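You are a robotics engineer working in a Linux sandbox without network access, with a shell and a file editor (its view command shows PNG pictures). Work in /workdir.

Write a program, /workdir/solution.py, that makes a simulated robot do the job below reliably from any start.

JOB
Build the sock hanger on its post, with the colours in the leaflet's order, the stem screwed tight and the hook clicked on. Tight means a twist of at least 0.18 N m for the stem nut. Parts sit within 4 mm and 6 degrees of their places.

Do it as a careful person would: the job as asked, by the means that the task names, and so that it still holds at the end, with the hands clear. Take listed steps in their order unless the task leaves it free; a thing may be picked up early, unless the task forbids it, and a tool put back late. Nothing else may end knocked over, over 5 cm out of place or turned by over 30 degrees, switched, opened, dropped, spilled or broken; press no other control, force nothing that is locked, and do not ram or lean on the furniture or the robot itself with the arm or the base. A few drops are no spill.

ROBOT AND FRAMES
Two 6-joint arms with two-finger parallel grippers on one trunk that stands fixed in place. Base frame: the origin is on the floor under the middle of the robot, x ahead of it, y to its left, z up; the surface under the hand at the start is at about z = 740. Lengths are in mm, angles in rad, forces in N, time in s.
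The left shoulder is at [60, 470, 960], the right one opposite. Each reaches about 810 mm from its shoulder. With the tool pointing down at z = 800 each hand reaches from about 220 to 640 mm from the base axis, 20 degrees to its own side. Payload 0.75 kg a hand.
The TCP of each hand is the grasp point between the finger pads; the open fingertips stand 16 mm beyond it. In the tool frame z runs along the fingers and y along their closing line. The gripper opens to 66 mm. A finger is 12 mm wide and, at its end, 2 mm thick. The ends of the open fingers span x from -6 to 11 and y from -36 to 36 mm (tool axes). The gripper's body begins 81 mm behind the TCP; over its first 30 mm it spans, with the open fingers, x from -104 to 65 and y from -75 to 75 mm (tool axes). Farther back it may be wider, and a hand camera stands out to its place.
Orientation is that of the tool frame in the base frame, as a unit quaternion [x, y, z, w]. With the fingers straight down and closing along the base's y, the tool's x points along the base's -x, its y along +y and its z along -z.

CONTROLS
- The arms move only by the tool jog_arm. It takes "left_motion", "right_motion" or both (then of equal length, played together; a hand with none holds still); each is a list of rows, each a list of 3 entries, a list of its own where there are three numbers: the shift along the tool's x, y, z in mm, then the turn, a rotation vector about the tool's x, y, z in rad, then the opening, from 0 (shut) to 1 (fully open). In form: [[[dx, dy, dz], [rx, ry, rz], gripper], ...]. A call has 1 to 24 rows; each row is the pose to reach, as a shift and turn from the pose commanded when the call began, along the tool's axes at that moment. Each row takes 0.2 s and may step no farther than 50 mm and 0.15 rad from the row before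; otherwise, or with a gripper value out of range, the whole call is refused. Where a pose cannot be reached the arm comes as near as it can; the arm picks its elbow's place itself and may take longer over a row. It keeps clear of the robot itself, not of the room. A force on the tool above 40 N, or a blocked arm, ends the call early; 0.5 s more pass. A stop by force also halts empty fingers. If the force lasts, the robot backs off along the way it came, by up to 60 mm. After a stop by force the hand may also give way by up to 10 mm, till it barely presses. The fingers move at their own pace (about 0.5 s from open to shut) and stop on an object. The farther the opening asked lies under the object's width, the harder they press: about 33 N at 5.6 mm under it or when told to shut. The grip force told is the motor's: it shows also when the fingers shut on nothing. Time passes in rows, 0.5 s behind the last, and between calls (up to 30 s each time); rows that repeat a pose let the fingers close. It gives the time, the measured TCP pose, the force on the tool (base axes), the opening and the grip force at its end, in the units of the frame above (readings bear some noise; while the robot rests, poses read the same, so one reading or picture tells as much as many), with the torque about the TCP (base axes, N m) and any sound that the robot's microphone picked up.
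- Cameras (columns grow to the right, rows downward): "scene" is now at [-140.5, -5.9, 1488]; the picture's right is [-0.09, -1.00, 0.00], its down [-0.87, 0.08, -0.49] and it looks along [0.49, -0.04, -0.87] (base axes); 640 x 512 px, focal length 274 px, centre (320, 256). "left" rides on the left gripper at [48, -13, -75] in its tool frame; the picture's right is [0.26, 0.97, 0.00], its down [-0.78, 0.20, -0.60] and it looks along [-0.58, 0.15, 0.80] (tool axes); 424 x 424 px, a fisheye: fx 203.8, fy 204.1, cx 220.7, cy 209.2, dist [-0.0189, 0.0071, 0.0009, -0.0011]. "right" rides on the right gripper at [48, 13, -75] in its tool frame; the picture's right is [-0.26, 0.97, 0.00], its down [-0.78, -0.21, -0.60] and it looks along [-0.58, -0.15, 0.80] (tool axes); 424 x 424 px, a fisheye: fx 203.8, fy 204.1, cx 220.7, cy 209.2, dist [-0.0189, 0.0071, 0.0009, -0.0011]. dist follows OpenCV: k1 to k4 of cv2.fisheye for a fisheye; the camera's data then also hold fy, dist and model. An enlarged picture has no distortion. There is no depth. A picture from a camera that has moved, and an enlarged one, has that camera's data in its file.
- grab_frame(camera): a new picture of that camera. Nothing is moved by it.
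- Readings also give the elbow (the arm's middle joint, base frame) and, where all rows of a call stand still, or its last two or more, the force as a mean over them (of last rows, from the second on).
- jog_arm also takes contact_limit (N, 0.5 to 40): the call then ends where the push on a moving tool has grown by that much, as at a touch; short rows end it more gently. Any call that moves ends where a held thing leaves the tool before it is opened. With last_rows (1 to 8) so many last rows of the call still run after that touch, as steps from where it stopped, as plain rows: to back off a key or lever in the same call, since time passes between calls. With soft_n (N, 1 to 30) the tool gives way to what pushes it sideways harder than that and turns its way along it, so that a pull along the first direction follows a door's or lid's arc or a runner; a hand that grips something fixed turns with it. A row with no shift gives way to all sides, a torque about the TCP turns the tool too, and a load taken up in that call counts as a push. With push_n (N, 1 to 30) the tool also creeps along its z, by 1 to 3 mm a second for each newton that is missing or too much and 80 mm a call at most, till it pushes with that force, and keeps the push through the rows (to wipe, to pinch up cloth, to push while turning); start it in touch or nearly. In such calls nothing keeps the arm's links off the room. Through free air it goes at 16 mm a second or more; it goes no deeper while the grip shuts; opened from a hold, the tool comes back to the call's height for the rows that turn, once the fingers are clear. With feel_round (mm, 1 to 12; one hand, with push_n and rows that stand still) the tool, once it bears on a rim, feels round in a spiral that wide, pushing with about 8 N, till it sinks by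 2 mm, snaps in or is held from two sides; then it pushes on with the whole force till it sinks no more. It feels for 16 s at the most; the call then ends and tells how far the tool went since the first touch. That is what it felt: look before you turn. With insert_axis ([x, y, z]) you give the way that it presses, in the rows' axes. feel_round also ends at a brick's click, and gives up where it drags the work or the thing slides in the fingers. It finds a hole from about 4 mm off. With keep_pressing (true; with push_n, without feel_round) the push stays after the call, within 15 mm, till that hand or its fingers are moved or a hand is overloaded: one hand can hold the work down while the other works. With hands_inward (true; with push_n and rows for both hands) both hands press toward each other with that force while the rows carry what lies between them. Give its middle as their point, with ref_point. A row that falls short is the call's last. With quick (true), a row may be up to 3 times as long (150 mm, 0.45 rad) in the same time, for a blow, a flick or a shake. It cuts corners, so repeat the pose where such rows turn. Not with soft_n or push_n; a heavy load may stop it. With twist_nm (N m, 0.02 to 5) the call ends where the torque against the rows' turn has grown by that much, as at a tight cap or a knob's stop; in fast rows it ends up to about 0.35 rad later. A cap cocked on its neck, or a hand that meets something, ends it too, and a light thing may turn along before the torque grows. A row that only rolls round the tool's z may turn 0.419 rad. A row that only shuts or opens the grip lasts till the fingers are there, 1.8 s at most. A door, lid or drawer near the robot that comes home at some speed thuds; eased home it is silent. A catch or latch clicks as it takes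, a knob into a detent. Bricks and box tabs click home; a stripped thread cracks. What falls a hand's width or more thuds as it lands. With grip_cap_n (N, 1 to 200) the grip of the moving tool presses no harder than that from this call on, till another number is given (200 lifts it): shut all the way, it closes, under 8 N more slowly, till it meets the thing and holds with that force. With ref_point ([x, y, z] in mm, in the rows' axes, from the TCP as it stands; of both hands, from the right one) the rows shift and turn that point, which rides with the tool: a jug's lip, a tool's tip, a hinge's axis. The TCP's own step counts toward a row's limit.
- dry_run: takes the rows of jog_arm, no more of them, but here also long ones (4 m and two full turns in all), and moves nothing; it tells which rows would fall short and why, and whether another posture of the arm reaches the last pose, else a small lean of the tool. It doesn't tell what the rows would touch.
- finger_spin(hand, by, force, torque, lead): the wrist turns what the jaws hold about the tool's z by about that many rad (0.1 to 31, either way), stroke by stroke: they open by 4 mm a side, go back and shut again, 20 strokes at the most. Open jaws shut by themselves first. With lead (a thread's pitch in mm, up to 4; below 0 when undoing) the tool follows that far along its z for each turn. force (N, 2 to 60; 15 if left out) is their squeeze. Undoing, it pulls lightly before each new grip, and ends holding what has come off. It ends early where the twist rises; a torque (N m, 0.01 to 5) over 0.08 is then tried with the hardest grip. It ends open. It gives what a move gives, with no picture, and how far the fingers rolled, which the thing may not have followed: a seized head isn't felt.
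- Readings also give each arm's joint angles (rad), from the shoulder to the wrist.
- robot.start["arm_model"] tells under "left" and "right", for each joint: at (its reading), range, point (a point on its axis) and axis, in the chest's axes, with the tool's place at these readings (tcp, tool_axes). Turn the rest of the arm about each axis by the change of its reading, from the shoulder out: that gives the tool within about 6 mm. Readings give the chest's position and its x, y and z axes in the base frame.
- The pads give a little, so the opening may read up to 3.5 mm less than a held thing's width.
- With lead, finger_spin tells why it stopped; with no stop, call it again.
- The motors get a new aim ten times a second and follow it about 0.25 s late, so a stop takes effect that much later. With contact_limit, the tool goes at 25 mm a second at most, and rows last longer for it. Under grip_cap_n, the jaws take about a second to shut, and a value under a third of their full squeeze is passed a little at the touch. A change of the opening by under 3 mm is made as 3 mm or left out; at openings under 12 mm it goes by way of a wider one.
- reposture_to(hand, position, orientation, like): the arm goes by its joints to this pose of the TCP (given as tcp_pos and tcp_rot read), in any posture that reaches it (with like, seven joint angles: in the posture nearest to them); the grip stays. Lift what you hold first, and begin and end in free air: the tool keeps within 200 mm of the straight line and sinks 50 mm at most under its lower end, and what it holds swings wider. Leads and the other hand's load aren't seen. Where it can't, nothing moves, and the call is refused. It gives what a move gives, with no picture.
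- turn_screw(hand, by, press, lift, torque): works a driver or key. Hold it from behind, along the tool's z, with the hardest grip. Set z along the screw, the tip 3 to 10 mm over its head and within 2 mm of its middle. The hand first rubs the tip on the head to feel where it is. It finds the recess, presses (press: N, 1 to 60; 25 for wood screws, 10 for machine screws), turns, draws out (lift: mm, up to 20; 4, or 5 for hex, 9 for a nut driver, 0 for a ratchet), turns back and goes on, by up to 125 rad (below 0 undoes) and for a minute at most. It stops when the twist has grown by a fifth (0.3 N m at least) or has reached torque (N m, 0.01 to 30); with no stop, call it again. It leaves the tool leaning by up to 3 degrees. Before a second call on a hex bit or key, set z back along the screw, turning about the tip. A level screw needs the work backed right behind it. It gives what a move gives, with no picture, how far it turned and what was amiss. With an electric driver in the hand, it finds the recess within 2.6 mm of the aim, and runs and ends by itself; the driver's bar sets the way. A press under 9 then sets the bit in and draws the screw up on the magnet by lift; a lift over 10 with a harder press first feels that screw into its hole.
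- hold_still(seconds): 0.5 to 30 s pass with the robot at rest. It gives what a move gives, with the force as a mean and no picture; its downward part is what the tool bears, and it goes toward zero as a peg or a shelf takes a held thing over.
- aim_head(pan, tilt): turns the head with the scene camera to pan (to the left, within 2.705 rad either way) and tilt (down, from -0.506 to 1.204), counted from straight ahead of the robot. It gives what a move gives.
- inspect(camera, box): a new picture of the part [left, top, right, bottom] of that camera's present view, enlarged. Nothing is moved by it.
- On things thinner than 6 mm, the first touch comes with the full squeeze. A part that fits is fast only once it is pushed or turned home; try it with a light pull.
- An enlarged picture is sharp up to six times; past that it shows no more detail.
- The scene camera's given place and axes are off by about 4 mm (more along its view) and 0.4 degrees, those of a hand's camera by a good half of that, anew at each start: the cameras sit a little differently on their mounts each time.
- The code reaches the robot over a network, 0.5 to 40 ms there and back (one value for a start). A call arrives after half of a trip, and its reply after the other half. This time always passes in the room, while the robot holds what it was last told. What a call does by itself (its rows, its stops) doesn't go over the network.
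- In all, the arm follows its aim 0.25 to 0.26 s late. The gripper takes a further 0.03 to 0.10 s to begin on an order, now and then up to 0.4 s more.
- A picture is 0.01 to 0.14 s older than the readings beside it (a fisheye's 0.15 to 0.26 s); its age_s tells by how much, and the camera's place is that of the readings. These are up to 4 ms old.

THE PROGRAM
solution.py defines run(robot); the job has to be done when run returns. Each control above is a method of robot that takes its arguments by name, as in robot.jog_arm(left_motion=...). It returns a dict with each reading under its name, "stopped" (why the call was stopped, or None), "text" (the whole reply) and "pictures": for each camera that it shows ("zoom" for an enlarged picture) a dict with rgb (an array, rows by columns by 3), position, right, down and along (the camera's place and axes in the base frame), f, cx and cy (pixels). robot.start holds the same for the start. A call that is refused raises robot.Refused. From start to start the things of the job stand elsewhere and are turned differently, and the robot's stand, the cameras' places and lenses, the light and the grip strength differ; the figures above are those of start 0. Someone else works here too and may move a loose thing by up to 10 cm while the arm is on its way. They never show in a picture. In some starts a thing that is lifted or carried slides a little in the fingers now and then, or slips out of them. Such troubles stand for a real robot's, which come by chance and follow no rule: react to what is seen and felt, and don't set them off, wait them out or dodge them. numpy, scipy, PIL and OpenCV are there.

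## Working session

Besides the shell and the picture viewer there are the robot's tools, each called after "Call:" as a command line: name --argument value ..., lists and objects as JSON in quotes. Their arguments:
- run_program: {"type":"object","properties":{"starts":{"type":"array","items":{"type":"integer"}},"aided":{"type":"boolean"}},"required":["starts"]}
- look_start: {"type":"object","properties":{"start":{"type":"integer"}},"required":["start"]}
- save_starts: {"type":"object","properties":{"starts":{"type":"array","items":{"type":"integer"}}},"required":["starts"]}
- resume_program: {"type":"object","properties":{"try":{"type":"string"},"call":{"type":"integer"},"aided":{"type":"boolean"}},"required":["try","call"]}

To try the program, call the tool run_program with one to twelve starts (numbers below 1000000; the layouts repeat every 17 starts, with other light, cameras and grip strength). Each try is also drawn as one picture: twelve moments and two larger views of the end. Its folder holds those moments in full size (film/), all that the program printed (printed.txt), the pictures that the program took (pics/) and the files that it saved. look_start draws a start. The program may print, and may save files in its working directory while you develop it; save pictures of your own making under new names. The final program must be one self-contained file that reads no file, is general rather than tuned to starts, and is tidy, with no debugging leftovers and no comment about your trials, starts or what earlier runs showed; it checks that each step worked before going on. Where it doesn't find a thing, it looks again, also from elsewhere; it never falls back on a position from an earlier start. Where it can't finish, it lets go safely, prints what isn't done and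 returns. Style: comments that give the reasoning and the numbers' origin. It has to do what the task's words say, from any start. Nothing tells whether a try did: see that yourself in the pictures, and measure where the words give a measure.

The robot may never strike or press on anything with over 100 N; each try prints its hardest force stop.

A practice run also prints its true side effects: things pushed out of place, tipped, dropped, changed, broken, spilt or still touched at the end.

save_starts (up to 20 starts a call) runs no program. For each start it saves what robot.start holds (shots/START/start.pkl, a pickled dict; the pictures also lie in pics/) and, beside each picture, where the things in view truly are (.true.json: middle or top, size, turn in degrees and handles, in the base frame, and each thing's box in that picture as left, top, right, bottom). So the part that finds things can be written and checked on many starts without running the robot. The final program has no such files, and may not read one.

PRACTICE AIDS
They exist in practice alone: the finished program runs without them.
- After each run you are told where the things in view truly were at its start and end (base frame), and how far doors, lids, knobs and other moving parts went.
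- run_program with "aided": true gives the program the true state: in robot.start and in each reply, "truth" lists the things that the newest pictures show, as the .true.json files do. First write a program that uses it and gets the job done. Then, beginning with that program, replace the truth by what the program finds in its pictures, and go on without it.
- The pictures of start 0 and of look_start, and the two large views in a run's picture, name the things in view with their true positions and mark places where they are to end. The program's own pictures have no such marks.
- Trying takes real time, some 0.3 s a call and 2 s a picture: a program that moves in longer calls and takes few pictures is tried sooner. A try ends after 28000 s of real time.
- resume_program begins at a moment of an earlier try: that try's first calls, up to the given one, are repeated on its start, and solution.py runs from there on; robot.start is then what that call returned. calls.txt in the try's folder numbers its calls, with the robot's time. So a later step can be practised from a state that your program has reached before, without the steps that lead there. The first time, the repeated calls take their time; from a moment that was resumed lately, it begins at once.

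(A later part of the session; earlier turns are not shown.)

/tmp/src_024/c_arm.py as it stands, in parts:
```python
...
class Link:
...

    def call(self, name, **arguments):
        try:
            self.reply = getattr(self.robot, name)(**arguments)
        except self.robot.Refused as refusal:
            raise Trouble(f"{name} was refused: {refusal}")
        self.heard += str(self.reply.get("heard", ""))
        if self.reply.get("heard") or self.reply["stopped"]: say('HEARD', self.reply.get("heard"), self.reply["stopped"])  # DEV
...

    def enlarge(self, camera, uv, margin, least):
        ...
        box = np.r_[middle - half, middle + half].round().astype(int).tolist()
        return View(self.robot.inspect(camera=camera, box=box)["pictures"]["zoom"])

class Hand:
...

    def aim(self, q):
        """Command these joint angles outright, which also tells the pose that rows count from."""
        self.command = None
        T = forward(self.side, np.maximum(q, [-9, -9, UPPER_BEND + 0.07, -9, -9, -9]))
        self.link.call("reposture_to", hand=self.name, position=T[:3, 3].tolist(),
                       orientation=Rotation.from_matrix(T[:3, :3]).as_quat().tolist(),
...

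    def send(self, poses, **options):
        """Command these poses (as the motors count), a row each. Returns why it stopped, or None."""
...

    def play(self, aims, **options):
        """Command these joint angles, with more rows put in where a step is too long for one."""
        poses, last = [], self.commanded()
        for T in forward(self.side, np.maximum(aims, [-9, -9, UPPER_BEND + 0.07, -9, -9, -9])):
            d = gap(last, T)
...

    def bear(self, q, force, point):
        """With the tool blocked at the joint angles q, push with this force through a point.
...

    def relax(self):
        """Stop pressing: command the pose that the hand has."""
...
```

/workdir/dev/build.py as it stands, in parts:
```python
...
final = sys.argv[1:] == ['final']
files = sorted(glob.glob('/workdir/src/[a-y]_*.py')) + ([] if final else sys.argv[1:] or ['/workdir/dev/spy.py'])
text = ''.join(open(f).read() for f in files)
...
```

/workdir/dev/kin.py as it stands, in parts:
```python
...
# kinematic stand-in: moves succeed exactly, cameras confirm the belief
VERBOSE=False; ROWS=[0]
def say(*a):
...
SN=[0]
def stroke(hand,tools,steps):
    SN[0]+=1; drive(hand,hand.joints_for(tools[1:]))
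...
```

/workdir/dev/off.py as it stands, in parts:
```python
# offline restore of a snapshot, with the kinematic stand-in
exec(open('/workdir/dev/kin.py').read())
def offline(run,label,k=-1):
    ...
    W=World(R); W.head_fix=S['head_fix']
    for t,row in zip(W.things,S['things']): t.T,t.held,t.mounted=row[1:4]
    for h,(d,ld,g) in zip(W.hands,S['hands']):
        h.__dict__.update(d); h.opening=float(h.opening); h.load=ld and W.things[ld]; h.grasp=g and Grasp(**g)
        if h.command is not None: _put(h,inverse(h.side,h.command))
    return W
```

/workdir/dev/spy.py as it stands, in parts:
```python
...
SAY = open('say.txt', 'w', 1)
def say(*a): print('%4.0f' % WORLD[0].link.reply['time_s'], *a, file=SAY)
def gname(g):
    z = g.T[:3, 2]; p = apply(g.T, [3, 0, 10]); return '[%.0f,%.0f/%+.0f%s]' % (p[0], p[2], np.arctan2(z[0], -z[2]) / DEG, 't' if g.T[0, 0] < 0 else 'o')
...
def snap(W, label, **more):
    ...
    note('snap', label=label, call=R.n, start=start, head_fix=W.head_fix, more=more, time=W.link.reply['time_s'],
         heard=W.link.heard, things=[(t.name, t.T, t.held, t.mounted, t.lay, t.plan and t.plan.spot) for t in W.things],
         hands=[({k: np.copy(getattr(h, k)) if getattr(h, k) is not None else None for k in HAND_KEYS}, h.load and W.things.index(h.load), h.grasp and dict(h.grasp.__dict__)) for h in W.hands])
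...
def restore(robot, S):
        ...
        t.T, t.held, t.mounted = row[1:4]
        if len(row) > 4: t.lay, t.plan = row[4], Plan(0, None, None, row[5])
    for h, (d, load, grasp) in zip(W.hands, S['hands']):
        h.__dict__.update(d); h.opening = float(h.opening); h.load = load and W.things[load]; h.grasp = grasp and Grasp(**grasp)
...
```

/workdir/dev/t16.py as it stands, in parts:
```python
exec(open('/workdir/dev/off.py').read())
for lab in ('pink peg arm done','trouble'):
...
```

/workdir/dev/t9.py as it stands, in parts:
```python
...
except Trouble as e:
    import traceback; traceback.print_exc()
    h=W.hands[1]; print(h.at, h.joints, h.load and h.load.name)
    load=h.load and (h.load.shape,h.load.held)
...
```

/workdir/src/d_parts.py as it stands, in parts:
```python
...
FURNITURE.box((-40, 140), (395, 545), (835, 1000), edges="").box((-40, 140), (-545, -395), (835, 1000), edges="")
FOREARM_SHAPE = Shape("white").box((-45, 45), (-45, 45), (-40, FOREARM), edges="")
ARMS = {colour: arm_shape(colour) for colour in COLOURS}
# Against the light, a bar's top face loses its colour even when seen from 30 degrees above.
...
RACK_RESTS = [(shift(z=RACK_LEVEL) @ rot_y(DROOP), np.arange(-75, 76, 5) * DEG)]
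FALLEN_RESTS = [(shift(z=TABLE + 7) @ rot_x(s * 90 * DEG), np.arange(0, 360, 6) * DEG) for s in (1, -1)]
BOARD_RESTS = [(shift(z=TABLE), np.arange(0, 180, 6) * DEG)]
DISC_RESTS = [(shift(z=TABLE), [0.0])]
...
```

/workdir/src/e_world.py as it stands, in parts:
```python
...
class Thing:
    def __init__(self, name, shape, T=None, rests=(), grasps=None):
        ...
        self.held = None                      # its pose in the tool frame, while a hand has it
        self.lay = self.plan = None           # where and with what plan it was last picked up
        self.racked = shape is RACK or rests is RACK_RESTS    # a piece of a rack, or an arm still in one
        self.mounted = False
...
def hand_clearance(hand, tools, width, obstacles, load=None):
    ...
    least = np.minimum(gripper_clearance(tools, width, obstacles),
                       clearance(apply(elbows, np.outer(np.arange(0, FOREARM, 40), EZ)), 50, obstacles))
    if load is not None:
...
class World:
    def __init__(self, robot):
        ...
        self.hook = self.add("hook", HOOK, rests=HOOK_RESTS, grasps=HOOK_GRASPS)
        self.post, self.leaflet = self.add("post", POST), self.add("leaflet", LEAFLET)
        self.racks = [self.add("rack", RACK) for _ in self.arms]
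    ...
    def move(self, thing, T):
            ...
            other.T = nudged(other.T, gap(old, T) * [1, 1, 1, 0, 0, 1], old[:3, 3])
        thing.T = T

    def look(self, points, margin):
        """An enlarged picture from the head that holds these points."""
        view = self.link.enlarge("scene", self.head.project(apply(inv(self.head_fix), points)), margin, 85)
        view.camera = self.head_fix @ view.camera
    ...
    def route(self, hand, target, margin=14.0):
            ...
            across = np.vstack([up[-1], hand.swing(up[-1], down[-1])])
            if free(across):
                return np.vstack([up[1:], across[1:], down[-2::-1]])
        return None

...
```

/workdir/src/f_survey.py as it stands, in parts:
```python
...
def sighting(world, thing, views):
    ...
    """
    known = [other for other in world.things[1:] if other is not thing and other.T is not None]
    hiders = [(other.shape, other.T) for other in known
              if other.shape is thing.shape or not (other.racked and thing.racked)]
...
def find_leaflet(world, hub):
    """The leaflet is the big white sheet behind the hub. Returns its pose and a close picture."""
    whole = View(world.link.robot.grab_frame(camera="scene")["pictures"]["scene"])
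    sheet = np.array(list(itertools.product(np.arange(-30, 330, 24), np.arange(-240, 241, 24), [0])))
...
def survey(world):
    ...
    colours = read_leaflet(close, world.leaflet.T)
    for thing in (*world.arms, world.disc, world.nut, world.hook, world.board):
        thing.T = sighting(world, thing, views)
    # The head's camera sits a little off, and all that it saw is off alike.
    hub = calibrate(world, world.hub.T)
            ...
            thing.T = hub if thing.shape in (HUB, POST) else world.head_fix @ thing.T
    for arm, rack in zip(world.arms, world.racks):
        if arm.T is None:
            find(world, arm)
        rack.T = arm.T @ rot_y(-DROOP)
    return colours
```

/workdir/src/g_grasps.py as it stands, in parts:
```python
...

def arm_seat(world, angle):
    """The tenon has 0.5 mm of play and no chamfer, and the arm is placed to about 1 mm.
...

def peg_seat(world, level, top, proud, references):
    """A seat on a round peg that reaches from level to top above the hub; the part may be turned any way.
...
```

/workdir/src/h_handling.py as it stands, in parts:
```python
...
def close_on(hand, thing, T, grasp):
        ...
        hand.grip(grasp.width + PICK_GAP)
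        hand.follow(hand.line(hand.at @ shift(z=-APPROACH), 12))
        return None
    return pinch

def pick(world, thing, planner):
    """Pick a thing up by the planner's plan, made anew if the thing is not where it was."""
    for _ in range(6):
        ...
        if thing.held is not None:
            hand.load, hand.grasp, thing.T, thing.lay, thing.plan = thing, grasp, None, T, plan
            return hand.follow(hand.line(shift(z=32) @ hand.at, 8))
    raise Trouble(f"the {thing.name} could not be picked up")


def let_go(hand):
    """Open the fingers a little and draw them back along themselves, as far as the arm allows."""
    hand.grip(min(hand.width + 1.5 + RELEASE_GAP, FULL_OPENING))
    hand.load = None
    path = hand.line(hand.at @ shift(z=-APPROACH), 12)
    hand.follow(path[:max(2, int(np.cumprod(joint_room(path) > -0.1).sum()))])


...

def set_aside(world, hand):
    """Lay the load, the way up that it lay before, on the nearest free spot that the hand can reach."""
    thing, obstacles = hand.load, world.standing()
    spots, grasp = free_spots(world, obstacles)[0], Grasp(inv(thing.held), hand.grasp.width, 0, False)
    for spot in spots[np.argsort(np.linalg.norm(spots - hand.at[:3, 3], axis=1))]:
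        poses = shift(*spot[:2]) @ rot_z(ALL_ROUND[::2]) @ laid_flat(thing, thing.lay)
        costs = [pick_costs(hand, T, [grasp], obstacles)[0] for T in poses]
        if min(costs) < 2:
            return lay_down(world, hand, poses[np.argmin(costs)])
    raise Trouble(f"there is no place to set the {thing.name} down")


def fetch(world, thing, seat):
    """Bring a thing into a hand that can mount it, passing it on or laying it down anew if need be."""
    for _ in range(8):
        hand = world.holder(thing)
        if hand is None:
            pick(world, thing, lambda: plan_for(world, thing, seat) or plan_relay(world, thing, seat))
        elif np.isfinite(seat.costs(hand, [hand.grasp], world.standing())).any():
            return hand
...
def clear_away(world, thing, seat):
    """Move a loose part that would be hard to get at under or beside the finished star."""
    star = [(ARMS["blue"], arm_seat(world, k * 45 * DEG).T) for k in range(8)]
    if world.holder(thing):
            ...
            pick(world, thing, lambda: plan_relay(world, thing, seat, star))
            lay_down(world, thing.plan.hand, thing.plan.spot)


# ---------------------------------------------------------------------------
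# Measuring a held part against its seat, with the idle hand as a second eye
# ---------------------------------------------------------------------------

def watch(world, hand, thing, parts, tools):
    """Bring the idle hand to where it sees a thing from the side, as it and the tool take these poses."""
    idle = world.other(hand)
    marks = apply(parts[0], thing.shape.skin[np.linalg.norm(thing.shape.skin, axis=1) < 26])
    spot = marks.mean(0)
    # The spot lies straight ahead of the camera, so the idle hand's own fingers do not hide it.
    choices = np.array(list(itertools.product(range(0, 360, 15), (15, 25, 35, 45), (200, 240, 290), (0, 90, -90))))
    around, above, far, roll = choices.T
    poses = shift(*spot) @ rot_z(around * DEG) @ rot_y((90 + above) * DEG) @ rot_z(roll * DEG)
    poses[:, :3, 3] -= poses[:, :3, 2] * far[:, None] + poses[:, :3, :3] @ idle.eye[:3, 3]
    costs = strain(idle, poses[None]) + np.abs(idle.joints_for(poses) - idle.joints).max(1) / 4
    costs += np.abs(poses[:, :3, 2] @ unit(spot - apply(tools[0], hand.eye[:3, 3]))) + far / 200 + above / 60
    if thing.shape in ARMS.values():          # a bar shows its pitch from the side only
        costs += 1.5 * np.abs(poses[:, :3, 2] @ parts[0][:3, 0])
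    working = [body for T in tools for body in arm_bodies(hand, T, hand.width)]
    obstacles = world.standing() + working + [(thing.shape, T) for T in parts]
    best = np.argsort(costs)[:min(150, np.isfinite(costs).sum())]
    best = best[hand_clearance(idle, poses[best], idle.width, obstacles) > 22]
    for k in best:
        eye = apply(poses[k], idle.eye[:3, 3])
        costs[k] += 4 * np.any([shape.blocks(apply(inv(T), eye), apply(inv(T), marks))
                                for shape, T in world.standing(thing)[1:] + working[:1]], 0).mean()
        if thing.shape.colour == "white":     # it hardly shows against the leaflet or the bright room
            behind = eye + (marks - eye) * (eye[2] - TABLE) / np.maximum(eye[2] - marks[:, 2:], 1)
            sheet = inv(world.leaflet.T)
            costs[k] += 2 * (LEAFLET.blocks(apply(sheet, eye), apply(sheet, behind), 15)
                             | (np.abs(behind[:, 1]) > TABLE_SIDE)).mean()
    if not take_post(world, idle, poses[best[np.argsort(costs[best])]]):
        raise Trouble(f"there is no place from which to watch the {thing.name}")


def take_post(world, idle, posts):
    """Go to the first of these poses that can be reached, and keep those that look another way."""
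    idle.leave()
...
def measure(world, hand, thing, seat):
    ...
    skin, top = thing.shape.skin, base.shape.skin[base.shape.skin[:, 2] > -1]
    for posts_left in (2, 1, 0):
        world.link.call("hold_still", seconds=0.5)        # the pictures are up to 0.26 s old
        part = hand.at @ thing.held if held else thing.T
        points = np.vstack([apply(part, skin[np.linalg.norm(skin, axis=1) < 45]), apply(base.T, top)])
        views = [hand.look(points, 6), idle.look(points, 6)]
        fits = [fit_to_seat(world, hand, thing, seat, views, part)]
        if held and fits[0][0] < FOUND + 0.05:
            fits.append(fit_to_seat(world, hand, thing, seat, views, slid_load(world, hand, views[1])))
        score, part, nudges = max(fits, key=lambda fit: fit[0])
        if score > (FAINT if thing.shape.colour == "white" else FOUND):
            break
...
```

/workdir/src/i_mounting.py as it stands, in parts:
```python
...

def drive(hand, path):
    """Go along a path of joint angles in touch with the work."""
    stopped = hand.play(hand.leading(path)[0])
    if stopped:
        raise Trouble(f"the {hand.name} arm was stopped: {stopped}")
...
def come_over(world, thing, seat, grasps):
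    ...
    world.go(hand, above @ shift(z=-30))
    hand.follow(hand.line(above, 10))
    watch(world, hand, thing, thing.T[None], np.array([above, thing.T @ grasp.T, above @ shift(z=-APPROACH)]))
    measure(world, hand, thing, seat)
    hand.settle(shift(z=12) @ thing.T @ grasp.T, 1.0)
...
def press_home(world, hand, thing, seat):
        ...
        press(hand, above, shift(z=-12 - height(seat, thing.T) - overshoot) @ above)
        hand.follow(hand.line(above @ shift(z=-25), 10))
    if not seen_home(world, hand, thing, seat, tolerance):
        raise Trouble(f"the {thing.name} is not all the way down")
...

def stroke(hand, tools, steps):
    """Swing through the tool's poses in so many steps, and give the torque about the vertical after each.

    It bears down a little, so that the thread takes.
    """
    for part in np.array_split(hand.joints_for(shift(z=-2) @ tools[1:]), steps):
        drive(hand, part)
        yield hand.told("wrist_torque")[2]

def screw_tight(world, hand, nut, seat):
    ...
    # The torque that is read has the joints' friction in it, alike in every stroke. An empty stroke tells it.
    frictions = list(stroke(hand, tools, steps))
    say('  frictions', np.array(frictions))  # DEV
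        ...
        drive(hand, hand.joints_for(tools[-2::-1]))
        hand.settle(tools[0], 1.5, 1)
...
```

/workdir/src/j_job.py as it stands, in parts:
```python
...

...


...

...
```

View /workdir/pics/m.png

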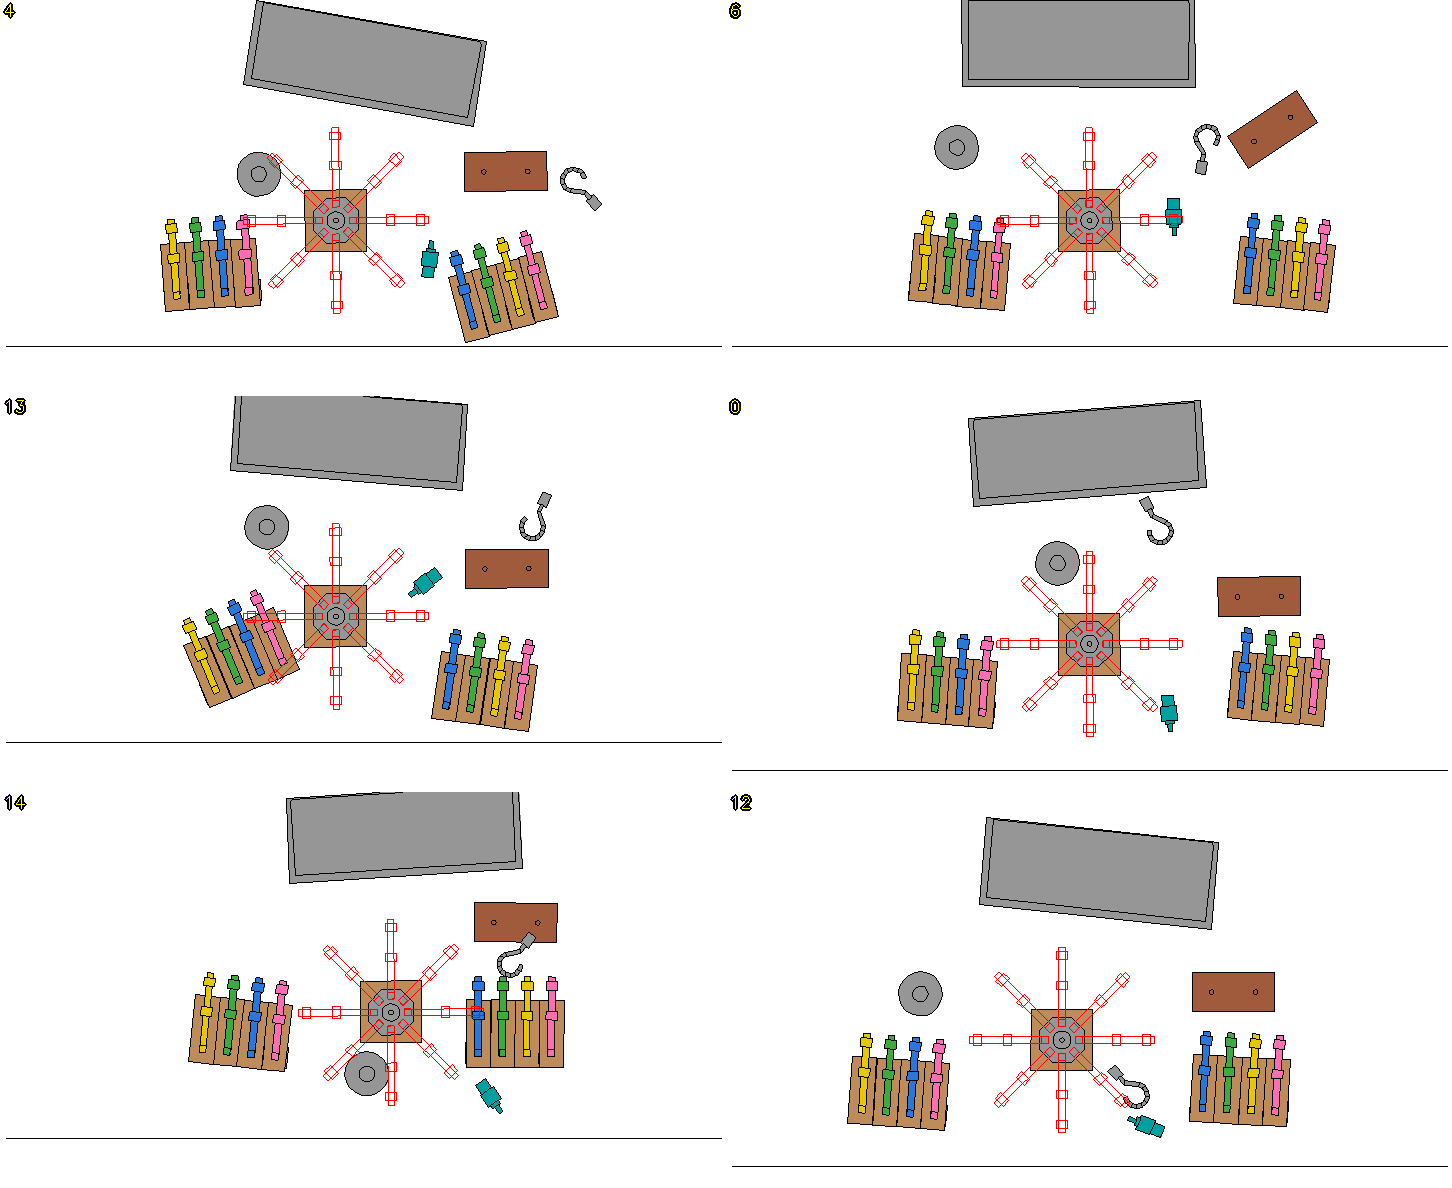

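```bash
cd /workdir && grep -A16 -E "^ *[0-9]+ stroke" runs/024_start219/say.txt | cut -c1-220 | head -30; grep -A14 -E "^ *[0-9]+ stroke" runs/024_start216/say.txt | cut -c1-220 | head -16;  grep -A14 -E "^ *[0-9]+ stroke" runs/024_start205/say.txt | cut -c1-220 | head -16; grep -A14 -E "^ *[0-9]+ stroke" runs/024_start212/say.txt | cut -c1-220 | head -16
```

```text
 787 stroke right 17 lean 31 left 8.0
 798   frictions [ 0.04  0.06  0.08  0.07  0.06  0.05  0.03 -0.02  0.01  0.03  0.03  0.07  0.1   0.13  0.1   0.1 ]
 808   twists 7.5 [0.06] 26.5 [-0.49  0.45 -3.99]
 819   twists 7.1 [0.03] 25.9 [-1.23  0.88 -7.83]
 830   twists 6.7 [0.06] 26.0 [-1.44  0.98 -5.88]
 841   twists 6.2 [0.05] 26.5 [2.46 1.12 7.87]
 853   twists 5.8 [0.06] 26.0 [1.05 0.61 0.07]
 864   twists 5.3 [0.06] 26.0 [-6.1   7.37 -2.21]
 871 TROUBLE the fingers missed the stem nut 
 886 measure [0.   0.   0.21 0.64] [ 0  0  5 65] tool [1.83 1.98 1.09] mm [ 0.79 -0.74 -0.87] deg part [0. 0. 0.] mm [0. 0. 0.] deg
 893 stroke right 17 lean 31 left 0.0
 904   frictions [0.13 0.09 0.1  0.06 0.07 0.06 0.02 0.01 0.04 0.03 0.03 0.09 0.07 0.12 0.12 0.15]
 922   twists -0.4 [-0.05  0.04  0.02  0.05  0.06  0.02  0.05  0.04  0.03  0.08  0.06 -0.01  0.07  0.02  0.01  0.03] 26.2 [-1.84  2.23 -2.74]
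 941   twists -0.9 [-0.03  0.04  0.03  0.03  0.05 -0.02  0.05  0.   -0.03  0.05  0.05  0.    0.08 -0.01  0.07  0.05] 26.5 [-0.28  0.72 -2.19]
 960   twists -1.3 [ 0.    0.09  0.07  0.04  0.03  0.02  0.08  0.02  0.    0.08  0.07  0.03  0.07  0.    0.03 -0.03] 26.2 [-0.75  0.92 -0.73]
 980   twists -1.8 [-0.01  0.04  0.08  0.08  0.02  0.03  0.04  0.   -0.04  0.02  0.06  0.    0.04  0.02  0.05  0.01] 25.9 [-1.34  0.15 -6.27]
 999   twists -2.2 [-0.01  0.04  0.01  0.12  0.05  0.04  0.05  0.    0.01  0.02  0.04  0.03  0.1  -0.04  0.01  0.01] 26.2 [-2.09  0.96 -2.67]
1018   twists -2.7 [ 0.02  0.07  0.    0.06  0.04  0.    0.04  0.01  0.03  0.06  0.02  0.01  0.09  0.04  0.05 -0.04] 26.5 [-1.1   0.99 -2.43]
1037   twists -3.1 [-0.06  0.06  0.04  0.08  0.04  0.02  0.08  0.03 -0.02  0.08  0.07  0.02  0.06  0.    0.09  0.  ] 26.0 [-0.63  0.6  -1.04]
1056   twists -3.6 [-0.02  0.06  0.03  0.07  0.06  0.01  0.06 -0.02  0.03  0.03  0.1   0.04  0.05  0.04  0.05  0.03] 25.9 [-0.41  0.06 -3.28]
1075   twists -4.0 [ 0.    0.09  0.05  0.09  0.07  0.01  0.04  0.03 -0.02  0.03  0.08  0.03  0.08  0.    0.02 -0.01] 26.2 [-1.94  0.94 -3.88]
1094   twists -4.4 [-0.02  0.06  0.03  0.07  0.03  0.    0.04  0.03 -0.02  0.05  0.1   0.01  0.03  0.05  0.08  0.01] 26.5 [-1.26  0.64 -7.14]
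1113   twists -4.9 [ 0.    0.05  0.04  0.07  0.05  0.04  0.07  0.01  0.01  0.06  0.06  0.06  0.1  -0.04  0.    0.  ] 26.0 [-0.76 -0.28 -2.51]
1125   twists -5.3 [0.01 0.06 0.09 0.14 0.21 0.39 0.56] 25.9 [-0.12 -2.5  -1.9 ]
1128 watch 285 25
1134 measure [0.7  0.62 0.6  0.68] [102 160 166 137] tool [ 0.42 -2.06  1.42] mm [ 1.94 -0.65 -0.83] deg part [ 1.13 -0.73  0.81] mm [ 0.92  0.47 -1.11] deg
1134   seated stem nut True [ 1.15 -0.7   0.82] mm [ 0.91  0.48 -1.12] deg
 822 stroke left 27 lean 21 left 8.4
 841   frictions [ 0.08  0.11  0.07  0.11  0.05  0.04 -0.06  0.01  0.01  0.    0.01 -0.03  0.    0.01  0.    0.02  0.02  0.04  0.05  0.05  0.05  0.06  0.08  0.09  0.06  0.1 ]
 856   twists 7.7 [-0.02] 26.4 [-0.35 -2.08 -1.59]
 872   twists 7.0 [0.06] 26.4 [-0.64 -1.81 -1.9 ]
 888   twists 6.3 [0.] 26.4 [ 0.4  -1.64 -1.41]
 904   twists 5.6 [-0.05] 26.7 [ 0.44 -1.51 -2.62]
 920   twists 4.8 [-0.01] 26.7 [ 0.4  -1.49 -1.44]
 936   twists 4.1 [0.] 26.7 [ 0.02 -1.85 -1.55]
 952   twists 3.4 [-0.02] 26.4 [ 0.   -2.24 -1.85]
 968   twists 2.7 [-0.04] 26.4 [ 1.03 -1.35  0.23]
 984   twists 1.9 [-0.02] 26.1 [-0.77 -1.85 -2.03]
1000   twists 1.2 [-0.05] 26.1 [-0.05 -1.61 -1.63]
1020   twists 0.5 [ 0.05  0.04  0.1  -0.05  0.08  0.04  0.12  0.06  0.06  0.11  0.14  0.38  0.53] 26.1 [ 0.52 -1.22 -0.15]
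1023 watch 105 25
1028 measure [0.6  0.63 0.59 0.67] [110 169 214 136] tool [ 0.55 -1.29  2.47] mm [1.05 0.2  1.61] deg part [ 1.14 -1.22  0.31] mm [ 1.12  0.26 -0.42] deg
 826 stroke left 16 lean 30 left 7.3
 838   frictions [ 0.12  0.08  0.13  0.12  0.07  0.04  0.   -0.02 -0.03  0.03  0.05  0.12  0.07  0.15  0.08]
 847   twists 6.9 [0.08] 25.8 [-0.36 -0.57 -0.77]
 857   twists 6.5 [0.06] 25.8 [-0.58 -0.78  0.33]
 868   twists 6.0 [0.07] 25.8 [-1.04 -0.81 -0.48]
 878   twists 5.6 [0.06] 26.1 [-0.83 -0.64 -0.54]
 889   twists 5.2 [0.02] 25.8 [-0.53 -1.02 -0.33]
 900   twists 4.8 [0.01] 26.1 [-0.3  -0.73 -0.27]
 910   twists 4.4 [0.05] 26.1 [-0.23 -0.92 -0.68]
 921   twists 4.0 [0.] 25.8 [-1.09 -0.99 -0.45]
 931   twists 3.5 [0.03] 25.8 [-0.7  -0.78 -0.29]
 942   twists 3.1 [0.02] 26.1 [-0.52 -0.88 -0.86]
 952   twists 2.7 [0.01] 25.8 [-0.83 -1.13 -0.13]
 963   twists 2.3 [0.1] 26.1 [-0.62 -1.29 -0.68]
 974   twists 1.9 [0.09] 26.1 [-0.18 -0.21 -0.61]
 777 stroke left 13 lean 40 left 6.9
 786   frictions [ 0.06  0.04  0.05  0.04  0.02  0.02  0.   -0.02  0.05  0.06  0.06  0.15]
 794   twists 6.6 [-0.07] 26.5 [-0.16  1.09 -4.38]
 805   twists 6.3 [-0.08] 25.8 [-0.44 -1.1   0.38]
 814   twists 5.9 [-0.05] 25.8 [-0.4  -1.02  0.14]
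 825   twists 5.6 [-0.07] 26.2 [-0.46 -1.3   1.5 ]
 835   twists 5.3 [0.03] 26.5 [-0.23 -1.16  1.92]
 846   twists 4.9 [0.] 26.5 [-0.21  0.07 -3.94]
 856   twists 4.6 [-0.07] 26.2 [-0.53 -0.2  -4.58]
 866   twists 4.3 [-0.06] 25.8 [-0.43 -1.12  0.29]
 877   twists 3.9 [-0.06] 26.2 [-0.38 -1.4   2.03]
 887   twists 3.6 [-0.06] 26.5 [-0.3  -1.12  0.4 ]
 896   twists 3.3 [-0.04] 26.5 [-0.28  0.27 -5.26]
 907   twists 2.9 [-0.06] 26.2 [-0.62 -0.41 -3.9 ]
 917   twists 2.6 [-0.04] 25.8 [-0.25 -1.97  2.29]
```

```bash
cd /workdir && cp -r src /tmp/src_026 && cat > /tmp/ed1.py <<'E'
exec(open('/workdir/dev/ed.py').read())
# ---- arm
sub('src/c_arm.py',
('''    def call(self, name, **arguments):
        try:
            self.reply = getattr(self.robot, name)(**arguments)
        except self.robot.Refused as refusal:
            raise Trouble(f"{name} was refused: {refusal}")
        self.heard''','''    def ask(self, name, **arguments):
        try:
            return getattr(self.robot, name)(**arguments)
        except self.robot.Refused as refusal:
            raise Trouble(f"{name} was refused: {refusal}")

    def call(self, name, **arguments):
        self.reply = self.ask(name, **arguments)
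        self.heard'''),
('''View(self.robot.inspect(camera=camera, box=box)["pictures"]["zoom"])''','''View(self.ask("inspect", camera=camera, box=box)["pictures"]["zoom"])'''),
('''    def aim(self, q):
        """Command these joint angles outright, which also tells the pose that rows count from."""
        self.command = None
        T = forward(self.side, np.maximum(q, [-9, -9, UPPER_BEND + 0.07, -9, -9, -9]))
''','''    def command_for(self, q):
        """The pose to command for these joint angles; a pose cannot ask for an elbow beyond straight."""
        return forward(self.side, np.maximum(q, [-9, -9, UPPER_BEND + 0.07, -9, -9, -9]))

    def aim(self, q):
        """Command these joint angles outright, which also tells the pose that rows count from."""
        self.command, T = None, self.command_for(q)
'''),
('''        for T in forward(self.side, np.maximum(aims, [-9, -9, UPPER_BEND + 0.07, -9, -9, -9])):''','''        for T in self.command_for(aims):'''),
)
between('src/c_arm.py','    def send(self','    def play(','''    def rows(self, poses):
        """The motion argument that commands these poses (as the motors count), a row each."""
        opening = float(np.clip(self.opening / FULL_OPENING, 0, 1))
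        return {self.name + "_motion": [[S[:3, 3].tolist(), rotvec(S).tolist(), opening]
                                        for S in inv(self.commanded()) @ poses]}

    def barred(self, path):
        """Whether the robot would cut this path of joint angles short, to keep clear of itself."""
        marks = path[np.unique(np.linspace(0, len(path) - 1, 24).round().astype(int))]
        text = self.link.ask("dry_run", **self.rows(self.command_for(marks + self.lead.mean(0))))["text"]
        if "every row" not in text: say('DRY', text[:200])  # DEV
        return "would meet" in text

    def send(self, poses, **options):
        """Command these poses, a row each. Returns why it stopped or was cut short, or None."""
        for start in range(0, len(poses), 24):
            chunk = poses[start:start + 24]
            reply = self.link.call("jog_arm", **self.rows(chunk), **options)
            short = "out of reach" in reply["text"]
            if short: say('SHORT', [v for k, v in reply.items() if 'out of reach' in k])  # DEV
            self.command = None if reply["stopped"] or short or "push_n" in options else chunk[-1]
            if reply["stopped"] or short and "would meet" in reply["text"]:
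                return reply["stopped"] or "it came too near the robot itself"
        return None

''')
between('src/c_arm.py','    def bear(self','    def relax(','''    def back_off(self, far):
        """Draw the fingers back along themselves, leaning them a little if the arm's reach asks for it."""
        T = self.at @ shift(z=-far)
        axis = unit(np.cross(shoulder(self.side) - T[:3, 3], T[:3, 2]))
        leaning = np.array([nudged(T, np.r_[0, 0, 0, axis * a * DEG]) for a in sorted(range(-15, 16), key=abs)])
        self.follow(self.line(leaning[np.minimum(self.room(leaning), 0).argmax()], 12))

    def pushing(self, q, force, point):
        """By how much the command leads the joint angles q when the tool pushes through a point."""
        wrench = np.r_[force, np.cross(point - self.pose_at(q)[:3, 3], force)]
        return jacobian(self.side, q).T @ wrench / 1000 / STIFFNESS

    def bear(self, q, force, point):
        """With the tool blocked at the joint angles q, push with this force through a point.

        A command that merely lay beyond the work would also shove it sideways and twist it.
        """
        way, middle = np.sign(np.linalg.solve(jacobian(self.side, q), np.r_[force, 0, 0, 0])), self.lead.mean(0)
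        return self.play(np.tile(q + middle + way * (self.lead[1] - middle) + self.pushing(q, force, point), (3, 1)))

''')
# ---- parts
sub('src/d_parts.py',
('''FOREARM_SHAPE = Shape("white").box((-45, 45), (-45, 45), (-40, FOREARM), edges="")
''','''# The robot keeps a fingertip some 75 mm from the middle of its other wrist, hence the wide end.
FOREARM_SHAPE = Shape("white").box((-45, 45), (-45, 45), (-40, FOREARM), edges="")
FOREARM_SHAPE.cylinder(58, FOREARM - 55, FOREARM + 55, edges="")
'''),
('''FALLEN_RESTS = [(shift(z=TABLE + 7) @ rot_x(s * 90 * DEG), np.arange(0, 360, 6) * DEG) for s in (1, -1)]
''','''# On the table an arm stands on its pegs or lies on either side.
LOOSE_ARM_RESTS = [(shift(z=TABLE + z) @ rot_x(roll * DEG), np.arange(0, 360, 6) * DEG)
                   for z, roll in ((58, 0), (8, 90), (8, -90))]
'''))
# ---- world
sub('src/e_world.py',
('''        self.lay = self.plan = None           # where and with what plan it was last picked up
''','''        self.plan = None                      # the plan by which it was last gripped
'''),
('''np.outer(np.arange(0, FOREARM, 40), EZ)), 50, obstacles))''','''np.outer(np.linspace(0, FOREARM, 9), EZ)), 52, obstacles))'''),
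('''        thing.T = T

    def look''','''        thing.T = T
        if thing.racked and T is not None:
            self.racks[self.arms.index(thing)].T = T @ rot_y(-DROOP)

    def look'''),
('''            if free(across):
                return np.vstack([up[1:], across[1:], down[-2::-1]])
''','''            path = np.vstack([up[1:], across[1:], down[-2::-1]])
            if free(across) and not hand.barred(path):
                return path
'''))
# ---- survey
sub('src/f_survey.py',
('''    known = [other for other in world.things[1:] if other is not thing and other.T is not None]
''','''    known = [other for other in world.things[1:] if (other is not thing or thing.mounted) and other.T is not None]
'''),
('''world.link.robot.grab_frame(camera="scene")''','''world.link.ask("grab_frame", camera="scene")'''),
('''        thing.T = sighting(world, thing, views)
''','''        world.move(thing, sighting(world, thing, views))
'''),
('''    for arm, rack in zip(world.arms, world.racks):
        if arm.T is None:
            find(world, arm)
        rack.T = arm.T @ rot_y(-DROOP)
''','''    for thing in world.parts:
        if thing.T is None:
            find(world, thing)
'''))
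sub('src/e_world.py',('''        self.post, self.leaflet = self.add''','''        self.parts = [*self.arms, self.disc, self.nut, self.hook]
        self.post, self.leaflet = self.add'''))
sub('src/f_survey.py',('''(*world.arms, world.disc, world.nut, world.hook, world.board)''','''(*world.parts, world.board)'''))
# ---- grasps
between('src/g_grasps.py','def arm_seat(','def peg_seat(','''def socket(world, angle):
    """The pose of a peg arm that is seated at this heading."""
    return world.hub.T @ rot_z(angle) @ shift(SOCKET_RADIUS)


def arm_seat(world, angle, obstacles):
    """The tenon has 0.5 mm of play and no chamfer, and the arm is placed to about 1 mm.

    So it goes in corner first: that corner dips into the socket 4 mm clear of the walls (1.8 mm
    deep at 12 degrees), is drawn into the socket's corner, and is set upright against both walls.
    Fingers that would meet the hub's boss let go with the tenon half in.
    """
    ways, handicaps = [], []
    for corner, tilt, proud in itertools.product(itertools.product((-1, 1), repeat=2), (12, 8), (0, 10)):
        inset = tilt / 4 + 1
        ways.append([cornered(corner, share * tilt * DEG, *place) for share, place in (
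            (1, (inset, 14)), (1, (inset, 3)), (1, (inset, -8)), (1, (-4, -8)), (0, (-4, -7)), (0, (-1, -12)))]
            + [shift(z=proud)])
        handicaps.append(0.1 * proud + 0.2 * (12 - tilt) + 0.1 * corner[0])
    T, skin = socket(world, angle), ARMS["blue"].skin
    tips = clearance(apply(T @ np.array(ways), skin[skin[:, 0] > 50]), 0, obstacles, 8).min(1)
    return Seat(T, ways, handicaps + 0.25 * (tips.max() - tips), TENON, [world.hub])


''')
# ---- handling
sub('src/h_handling.py',
('''        hand.follow(hand.line(hand.at @ shift(z=-APPROACH), 12))
        return None''','''        hand.back_off(APPROACH)
        return None'''),
('''def pick(world, thing, planner):
    """Pick a thing up by the planner's plan, made anew if the thing is not where it was."""''','''def seize(world, thing, planner):
    """Grip a thing by the planner's plan, made anew if the thing is not where it was. Returns the hand."""'''),
('''            hand.load, hand.grasp, thing.T, thing.lay, thing.plan = thing, grasp, None, T, plan
            return hand.follow(hand.line(shift(z=32) @ hand.at, 8))
    raise Trouble(f"the {thing.name} could not be picked up")
''','''            thing.plan = plan
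            return hand
    raise Trouble(f"the {thing.name} could not be gripped")


def pick(world, thing, planner):
    hand = seize(world, thing, planner)
    hand.load, hand.grasp, thing.T = thing, thing.plan.grasp, None
    if thing.racked:
        thing.racked, thing.rests = False, LOOSE_ARM_RESTS
    hand.follow(hand.line(shift(z=32) @ hand.at, 8))
'''),
('''    """Open the fingers a little and draw them back along themselves, as far as the arm allows."""''','''    """Open the fingers a little, so that they stay clear of the neighbours, and draw them back."""'''),
('''    path = hand.line(hand.at @ shift(z=-APPROACH), 12)
    hand.follow(path[:max(2, int(np.cumprod(joint_room(path) > -0.1).sum()))])
''','''    hand.back_off(APPROACH)
'''),
('''    star = [(ARMS["blue"], arm_seat(world, k * 45 * DEG).T) for k in range(8)]''','''    star = [(ARMS["blue"], socket(world, k * 45 * DEG)) for k in range(8)]'''),
('''        points = np.vstack([apply(part, skin[np.linalg.norm(skin, axis=1) < 45]), apply(base.T, top)])
        views = [hand.look(points, 6), idle.look(points, 6)]
        fits = [fit_to_seat(world, hand, thing, seat, views, part)]
        if held and fits[0][0] < FOUND + 0.05:
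            fits.append(fit_to_seat(world, hand, thing, seat, views, slid_load(world, hand, views[1])))
        score, part, nudges = max(fits, key=lambda fit: fit[0])
''','''        points = np.vstack([apply(part, skin), apply(base.T, top)])
        views = [hand.look(points, 6), idle.look(points, 6)]
        score, part, nudges = fit_to_seat(world, hand, thing, seat, views, part)
        if held and score < FOUND + 0.05:
            slid = fit_to_seat(world, hand, thing, seat, views, slid_load(world, hand, views[1]))
            if slid[0] > max(score, FOUND):
                score, part, nudges = slid
'''),
('''    for posts_left in (2, 1, 0):
''','''    if thing in world.arms:                               # its inner end is enough, and shows larger
        skin = skin[np.linalg.norm(skin, axis=1) < 45]
    for posts_left in (2, 1, 0):
'''))
between('src/h_handling.py','def set_aside(','def fetch(','''def set_aside(world, hand):
    """Lay the load on a near free spot, as nearly in a way that it can rest as the hand is able."""
    thing, width, obstacles = hand.load, hand.grasp.width, world.standing()
    spots, room = free_spots(world, obstacles)
    efforts = np.linalg.norm(spots - hand.at[:3, 3], axis=1) / 300 + (130 - room) / 40
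    places = [(shift(*spots[k, :2]) @ rot_z(turn), efforts[k]) for k in np.argsort(efforts)[:90] for turn in ALL_ROUND[::3]]
    poses = np.array([laid_flat(thing, rot_y(np.pi - lean * DEG) @ rot_z(spin) @ thing.held)
                      for lean in range(0, 71, 5) for spin in ALL_ROUND])
    poses = poses[apply(poses @ inv(thing.held), gripper_shape(round(width + PICK_GAP)).corners)[..., 2].min(1) > TABLE - 3]
    level = (poses[:, 2, :3] @ np.array([rest[2, :3] for rest, _ in thing.rests]).T).max(1)
    for T in poses[np.argsort(-level)[:60:3]]:
        tools = [Grasp(place @ T @ inv(thing.held), width, effort, False) for place, effort in places]
        costs = pick_costs(hand, np.eye(4), tools, obstacles)
        if np.isfinite(costs).any():
            return lay_down(world, hand, tools[costs.argmin()].T @ thing.held)
    raise Trouble(f"there is no place to set the {thing.name} down")


''')
sub('src/h_handling.py',('''            lay_down(world, thing.plan.hand, thing.plan.spot)

''','''            lay_down(world, thing.plan.hand, thing.plan.spot)


def rack_moves(world, colours):
    """For each rack that stands in the way of the star: one of its middle arms, and where that has to go.

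    A seated arm's pegs must pass the rack, and the arms of later colours that are still in it. The
    rack goes 35 mm and 15 degrees at most, and so stays well within its place.
    """
    moves, skin = [], ARMS["blue"].skin
    for arm in world.arms:
        rack = world.rack_at(arm.T)
        arms = [thing for thing in rack if thing in world.arms]
        centre = np.mean([apply(thing.T, middle(RACK)) for thing in arms], 0)
        if arm is not min(arms, key=lambda thing: norm(thing.T[:3, 3] - centre)):
            continue

        def room(shifts):
            """By shift of the rack, how far the star stays from it; more than 14 mm is of no use."""
            least, present = np.full(len(shifts), 14.0), rack
            for colour, angle in colours:
                present = [thing for thing in present if thing.shape is not ARMS[colour]]
                star = np.vstack([apply(socket(world, angle + turn), skin[skin[:, 0] > 50]) for turn in (0, np.pi)])
                least = np.minimum(least, clearance(apply(inv(shifts), star), 0, [(t.shape, t.T) for t in present], 14))
            return least

        if room(np.eye(4)[None])[0] < 6:
            steps = np.array([step for step in itertools.product(range(-35, 36, 5), range(-35, 36, 5), range(-15, 16, 5))
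                              if np.hypot(*step[:2]) <= 35])
            shifts = np.array([nudged(np.eye(4), np.array([x, y, 0, 0, 0, turn * DEG]), centre) for x, y, turn in steps])
            body = apply(shifts, np.vstack([apply(thing.T, thing.shape.skin[::3]) for thing in rack]))
            free = np.minimum(clearance(body, 0, world.standing(*rack)[1:], 8),
                              body[..., 0].min(1) - (world.hub.T[0, 3] - TABLE_FRONT))
            gains = room(shifts) + 2 * free - np.linalg.norm(steps * [1, 1, 2], axis=1) / 10
            say('rack', arm.name, room(np.eye(4)[None]), steps[gains.argmax()], room(shifts[[gains.argmax()]]), free[gains.argmax()])  # DEV
            moves.append((arm, shifts[gains.argmax()] @ arm.T))
    return moves


def drag_rack(world, arm, goal):
    """Grip an arm over its tenon, and draw its rack along by it until the arm stands at goal."""
    def planner():
        grasps, plans = [grasp for grasp in ARM_GRASPS if grasp.mounts], []
        for hand in world.hands:
            costs = pick_costs(hand, arm.T, grasps, world.standing(arm))
            costs += pick_costs(hand, goal, grasps, world.standing(*world.rack_at(arm.T)))
            plans += [Plan(costs.min(), hand, grasps[costs.argmin()])] if np.isfinite(costs).any() else []
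        return min(plans, key=lambda plan: plan.cost, default=None)

    hand = seize(world, arm, planner)
    press(hand, hand.at, nudged(hand.at, gap(arm.T, goal) * [1, 1, 0, 0, 0, 1], arm.T[:3, 3]))
    dragged = nudged(arm.T, gap(arm.T, hand.at @ arm.held) * [1, 1, 0, 0, 0, 1])
    hand.relax()
    world.move(arm, dragged)
    let_go(hand)
    seen = sight(world, hand, arm, dragged, hand.at, [6, 6, 3], [1, 1, 4])
    say('dragged', fmt(gap(goal, dragged)), seen is not None and fmt(gap(goal, seen)))  # DEV
    if seen is not None:
        world.move(arm, seen)
    if seen is None or norm(gap(goal, seen)[:2]) > 9:
        raise Trouble("the rack has not gone along")

'''))
# ---- mounting
sub('src/i_mounting.py',
('''def drive(hand, path):
    """Go along a path of joint angles in touch with the work."""
    stopped = hand.play(hand.leading(path)[0])
''','''def drive(hand, path, pushes=0.0):
    """Go along a path of joint angles in touch with the work."""
    stopped = hand.play(hand.leading(path)[0] + pushes)
'''),
('''        hand.follow(hand.line(above @ shift(z=-25), 10))
''','''        hand.follow(hand.line(above, 10))
        hand.back_off(25)
'''),
('''def stroke(hand, tools, steps):
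    """Swing through the tool's poses in so many steps, and give the torque about the vertical after each.

    It bears down a little, so that the thread takes.
    """
    for part in np.array_split(hand.joints_for(shift(z=-2) @ tools[1:]), steps):
        drive(hand, part)
''','''def stroke(hand, nut, tools, steps, force):
    """Swing through the tool's poses in so many steps, and give the torque about the vertical after each.

    The hand keeps the height that it has and bears down, so that the thread takes and the hub,
    which sits loosely in its cup, is not lifted.
    """
    level = shift(z=(hand.at - tools[0])[2, 3])
    for part in np.array_split(hand.joints_for(level @ tools[1:]), steps):
        drive(hand, part, [hand.pushing(q, -force * EZ, nut.T[:3, 3]) for q in part])
'''),
('''list(stroke(hand, tools, steps))''','''list(stroke(hand, nut, tools, steps, 0))'''),
('''hand.settle(tools[0], 1.5, 1)''','''hand.settle(tools[0], 2.0, 3)'''),
('''        left, twists = left - lead, [0.0]
''','''        left, twists = left - lead, [0.0]
        z0 = (hand.at - tools[0])[:3, 3]  # DEV
'''),
('''zip(stroke(hand, tools, len(idle)), idle)''','''zip(stroke(hand, nut, tools, len(idle), 6), idle)'''),
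('''hand.width, (hand.at - tools[-1])[:3, 3])  # DEV
''','''hand.width, z0, (hand.at - tools[-1])[:3, 3], hand.told('force'))  # DEV
        hand.relax()
'''),
('''    hand.follow(hand.line(hand.at @ shift(z=-30), 10))
''','''    hand.back_off(30)
'''))
# ---- job
sub('src/j_job.py',
('''def regroup(world):
    """After a mishap: note what has left the fingers, and get both hands clear of the work."""''','''def regroup(world, keep=True):
    """After a mishap: get both hands clear of the work, and keep or set down what they still hold."""'''),
('''        if hand.load is None:
            world.park(hand)
''','''        if hand.load is None:
            world.park(hand)
    for hand in world.hands:
        if hand.load and not keep:
            set_aside(world, hand)
            world.park(hand)
'''),
('''    """Do a step, and after a mishap take it up again from the state that things are then in."""
    for tries in range(5, -1, -1):''','''    """Do a step, and after a mishap take it up again from the state that things are then in.

    After every second mishap the part is set down, to be looked at and taken afresh.
    """
    for mishaps in range(6):'''),
('''            if tries < 5:
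                regroup(world)
''','''            if mishaps:
                regroup(world, keep=mishaps % 2 == 1)
'''),
('''            if not tries:
''','''            if mishaps == 5:
'''),
('''    hand = world.hands[0]
    if not thing.mounted:
''','''    hand = world.hands[0]
    fallen = sighting(world, thing, head_views(world)) if thing.mounted else None
    if fallen is not None:
        thing.T, thing.mounted = fallen, False
    if not thing.mounted:
'''),
('''    """Both arms of a colour, each with the socket that it is the easier to bring to."""''','''    """Both arms of a colour, each with the socket that it is the easier to bring to.

    The one nearer the hub goes first, since it may stand in the other's way.
    """'''),
('''    seats = [arm_seat(world, angle + turn) for turn in (0, np.pi)]
    for arm in arms:
        if arm.T is None:
            find(world, arm)
''','''    for arm in arms:
        if arm.T is None:
            find(world, arm)
    arms.sort(key=lambda arm: norm(apply(arm.T, BAR_END / 2 * EX) - world.hub.T[:3, 3]))
    seats = [arm_seat(world, angle + turn, world.standing(*arms)) for turn in (0, np.pi)]
'''),
('''    for colour, angle in colours:
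        for arm''','''    for arm, goal in rack_moves(world, colours):
        persist(world, drag_rack, arm, goal)
    for colour, angle in colours:
        for arm'''),
('''        regroup(world)
    for hand in world.hands:
        if hand.load:
            set_aside(world, hand)
    for hand''','''        regroup(world, keep=False)
    for hand'''),
('''(*world.arms, world.disc, world.nut, world.hook) if''','''world.parts if'''))
# ---- dev
sub('dev/spy.py',("t.mounted, t.lay, t.plan and t.plan.spot)","t.mounted, t.racked, t.plan and t.plan.spot)"),
("        if len(row) > 4: t.lay, t.plan = row[4], Plan(0, None, None, row[5])\n","""        if len(row) > 4: t.plan = Plan(0, None, None, row[5])
        if t in W.arms and (row[4] is False or not isinstance(row[4], (bool, type(None)))): t.racked, t.rests = False, LOOSE_ARM_RESTS
"""))
sub('dev/off.py',("    for t,row in zip(W.things,S['things']): t.T,t.held,t.mounted=row[1:4]\n","""    for t,row in zip(W.things,S['things']):
        t.T,t.held,t.mounted=row[1:4]
        if t in W.arms and (row[4] is False or not isinstance(row[4], (bool, type(None)))): t.racked, t.rests = False, LOOSE_ARM_RESTS
"""))
sub('dev/kin.py',("def stroke(hand,tools,steps):","Hand.barred=lambda h,p:False\ndef stroke(hand,nut,tools,steps,force):"),
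("def say(*a):\n    if VERBOSE:","def say(*a):\n    if VERBOSE or a[0] in ('rack','TROUBLE'):"),("VERBOSE=False;","import traceback\nVERBOSE=False;"))
E
python3 /tmp/ed1.py && python3 dev/build.py && python3 dev/t13.py; export OMP_NUM_THREADS=1 OPENBLAS_NUM_THREADS=1
(python3 dev/k1.py '[4,6,13,0,1,2,3,5,7]' > /tmp/ka.txt 2>&1 &  python3 dev/k1.py '[14,8,9,10,11,12,15,16]' > /tmp/kb.txt 2>&1; wait); cat /tmp/ka.txt /tmp/kb.txt
```

```text
1 stem nut 6895
    rack green peg arm [-2.67] [ 0 15  5] [14.] 8.0
    stroke left 20 lean 30
The stem nut is down, and tightened with 1.00 N m.
4 ok rows 3136 43s
    rack green peg arm [-5.45] [ 0 10 10] [14.] 8.0
    stroke left 16 lean 30
The stem nut is down, and tightened with 1.00 N m.
6 ok rows 3378 40s
    rack green peg arm [-5.7] [25 15 -5] [3.86] 8.0
    stroke left 20 lean 31
The stem nut is down, and tightened with 1.00 N m.
13 ok rows 3114 36s
    stroke right 20 lean 41
The stem nut is down, and tightened with 1.00 N m.
0 ok rows 3125 43s
    stroke left 16 lean 34
The stem nut is down, and tightened with 1.00 N m.
1 ok rows 3291 43s
    stroke right 33 lean 21
The stem nut is down, and tightened with 1.00 N m.
2 ok rows 2981 37s
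    stroke right 17 lean 40
The stem nut is down, and tightened with 1.00 N m.
3 ok rows 3222 44s
    stroke left 17 lean 36
The stem nut is down, and tightened with 1.00 N m.
5 ok rows 3307 39s
    stroke left 20 lean 30
The stem nut is down, and tightened with 1.00 N m.
7 ok rows 3201 35s
    stroke right 21 lean 30
The stem nut is down, and tightened with 1.00 N m.
14 ok rows 3029 42s
    stroke left 13 lean 40
The stem nut is down, and tightened with 1.00 N m.
8 ok rows 3585 36s
    stroke right 21 lean 30
The stem nut is down, and tightened with 1.00 N m.
9 ok rows 2910 27s
    stroke right 20 lean 35
The stem nut is down, and tightened with 1.00 N m.
10 ok rows 3029 35s
    stroke left 21 lean 40
The stem nut is down, and tightened with 1.00 N m.
11 ok rows 3031 33s
    stroke left 26 lean 20
The stem nut is down, and tightened with 1.00 N m.
12 ok rows 3030 48s
    stroke right 17 lean 40
The stem nut is down, and tightened with 1.00 N m.
15 ok rows 3292 40s
    stroke right 21 lean 35
The stem nut is down, and tightened with 1.00 N m.
16 ok rows 3025 37s
```

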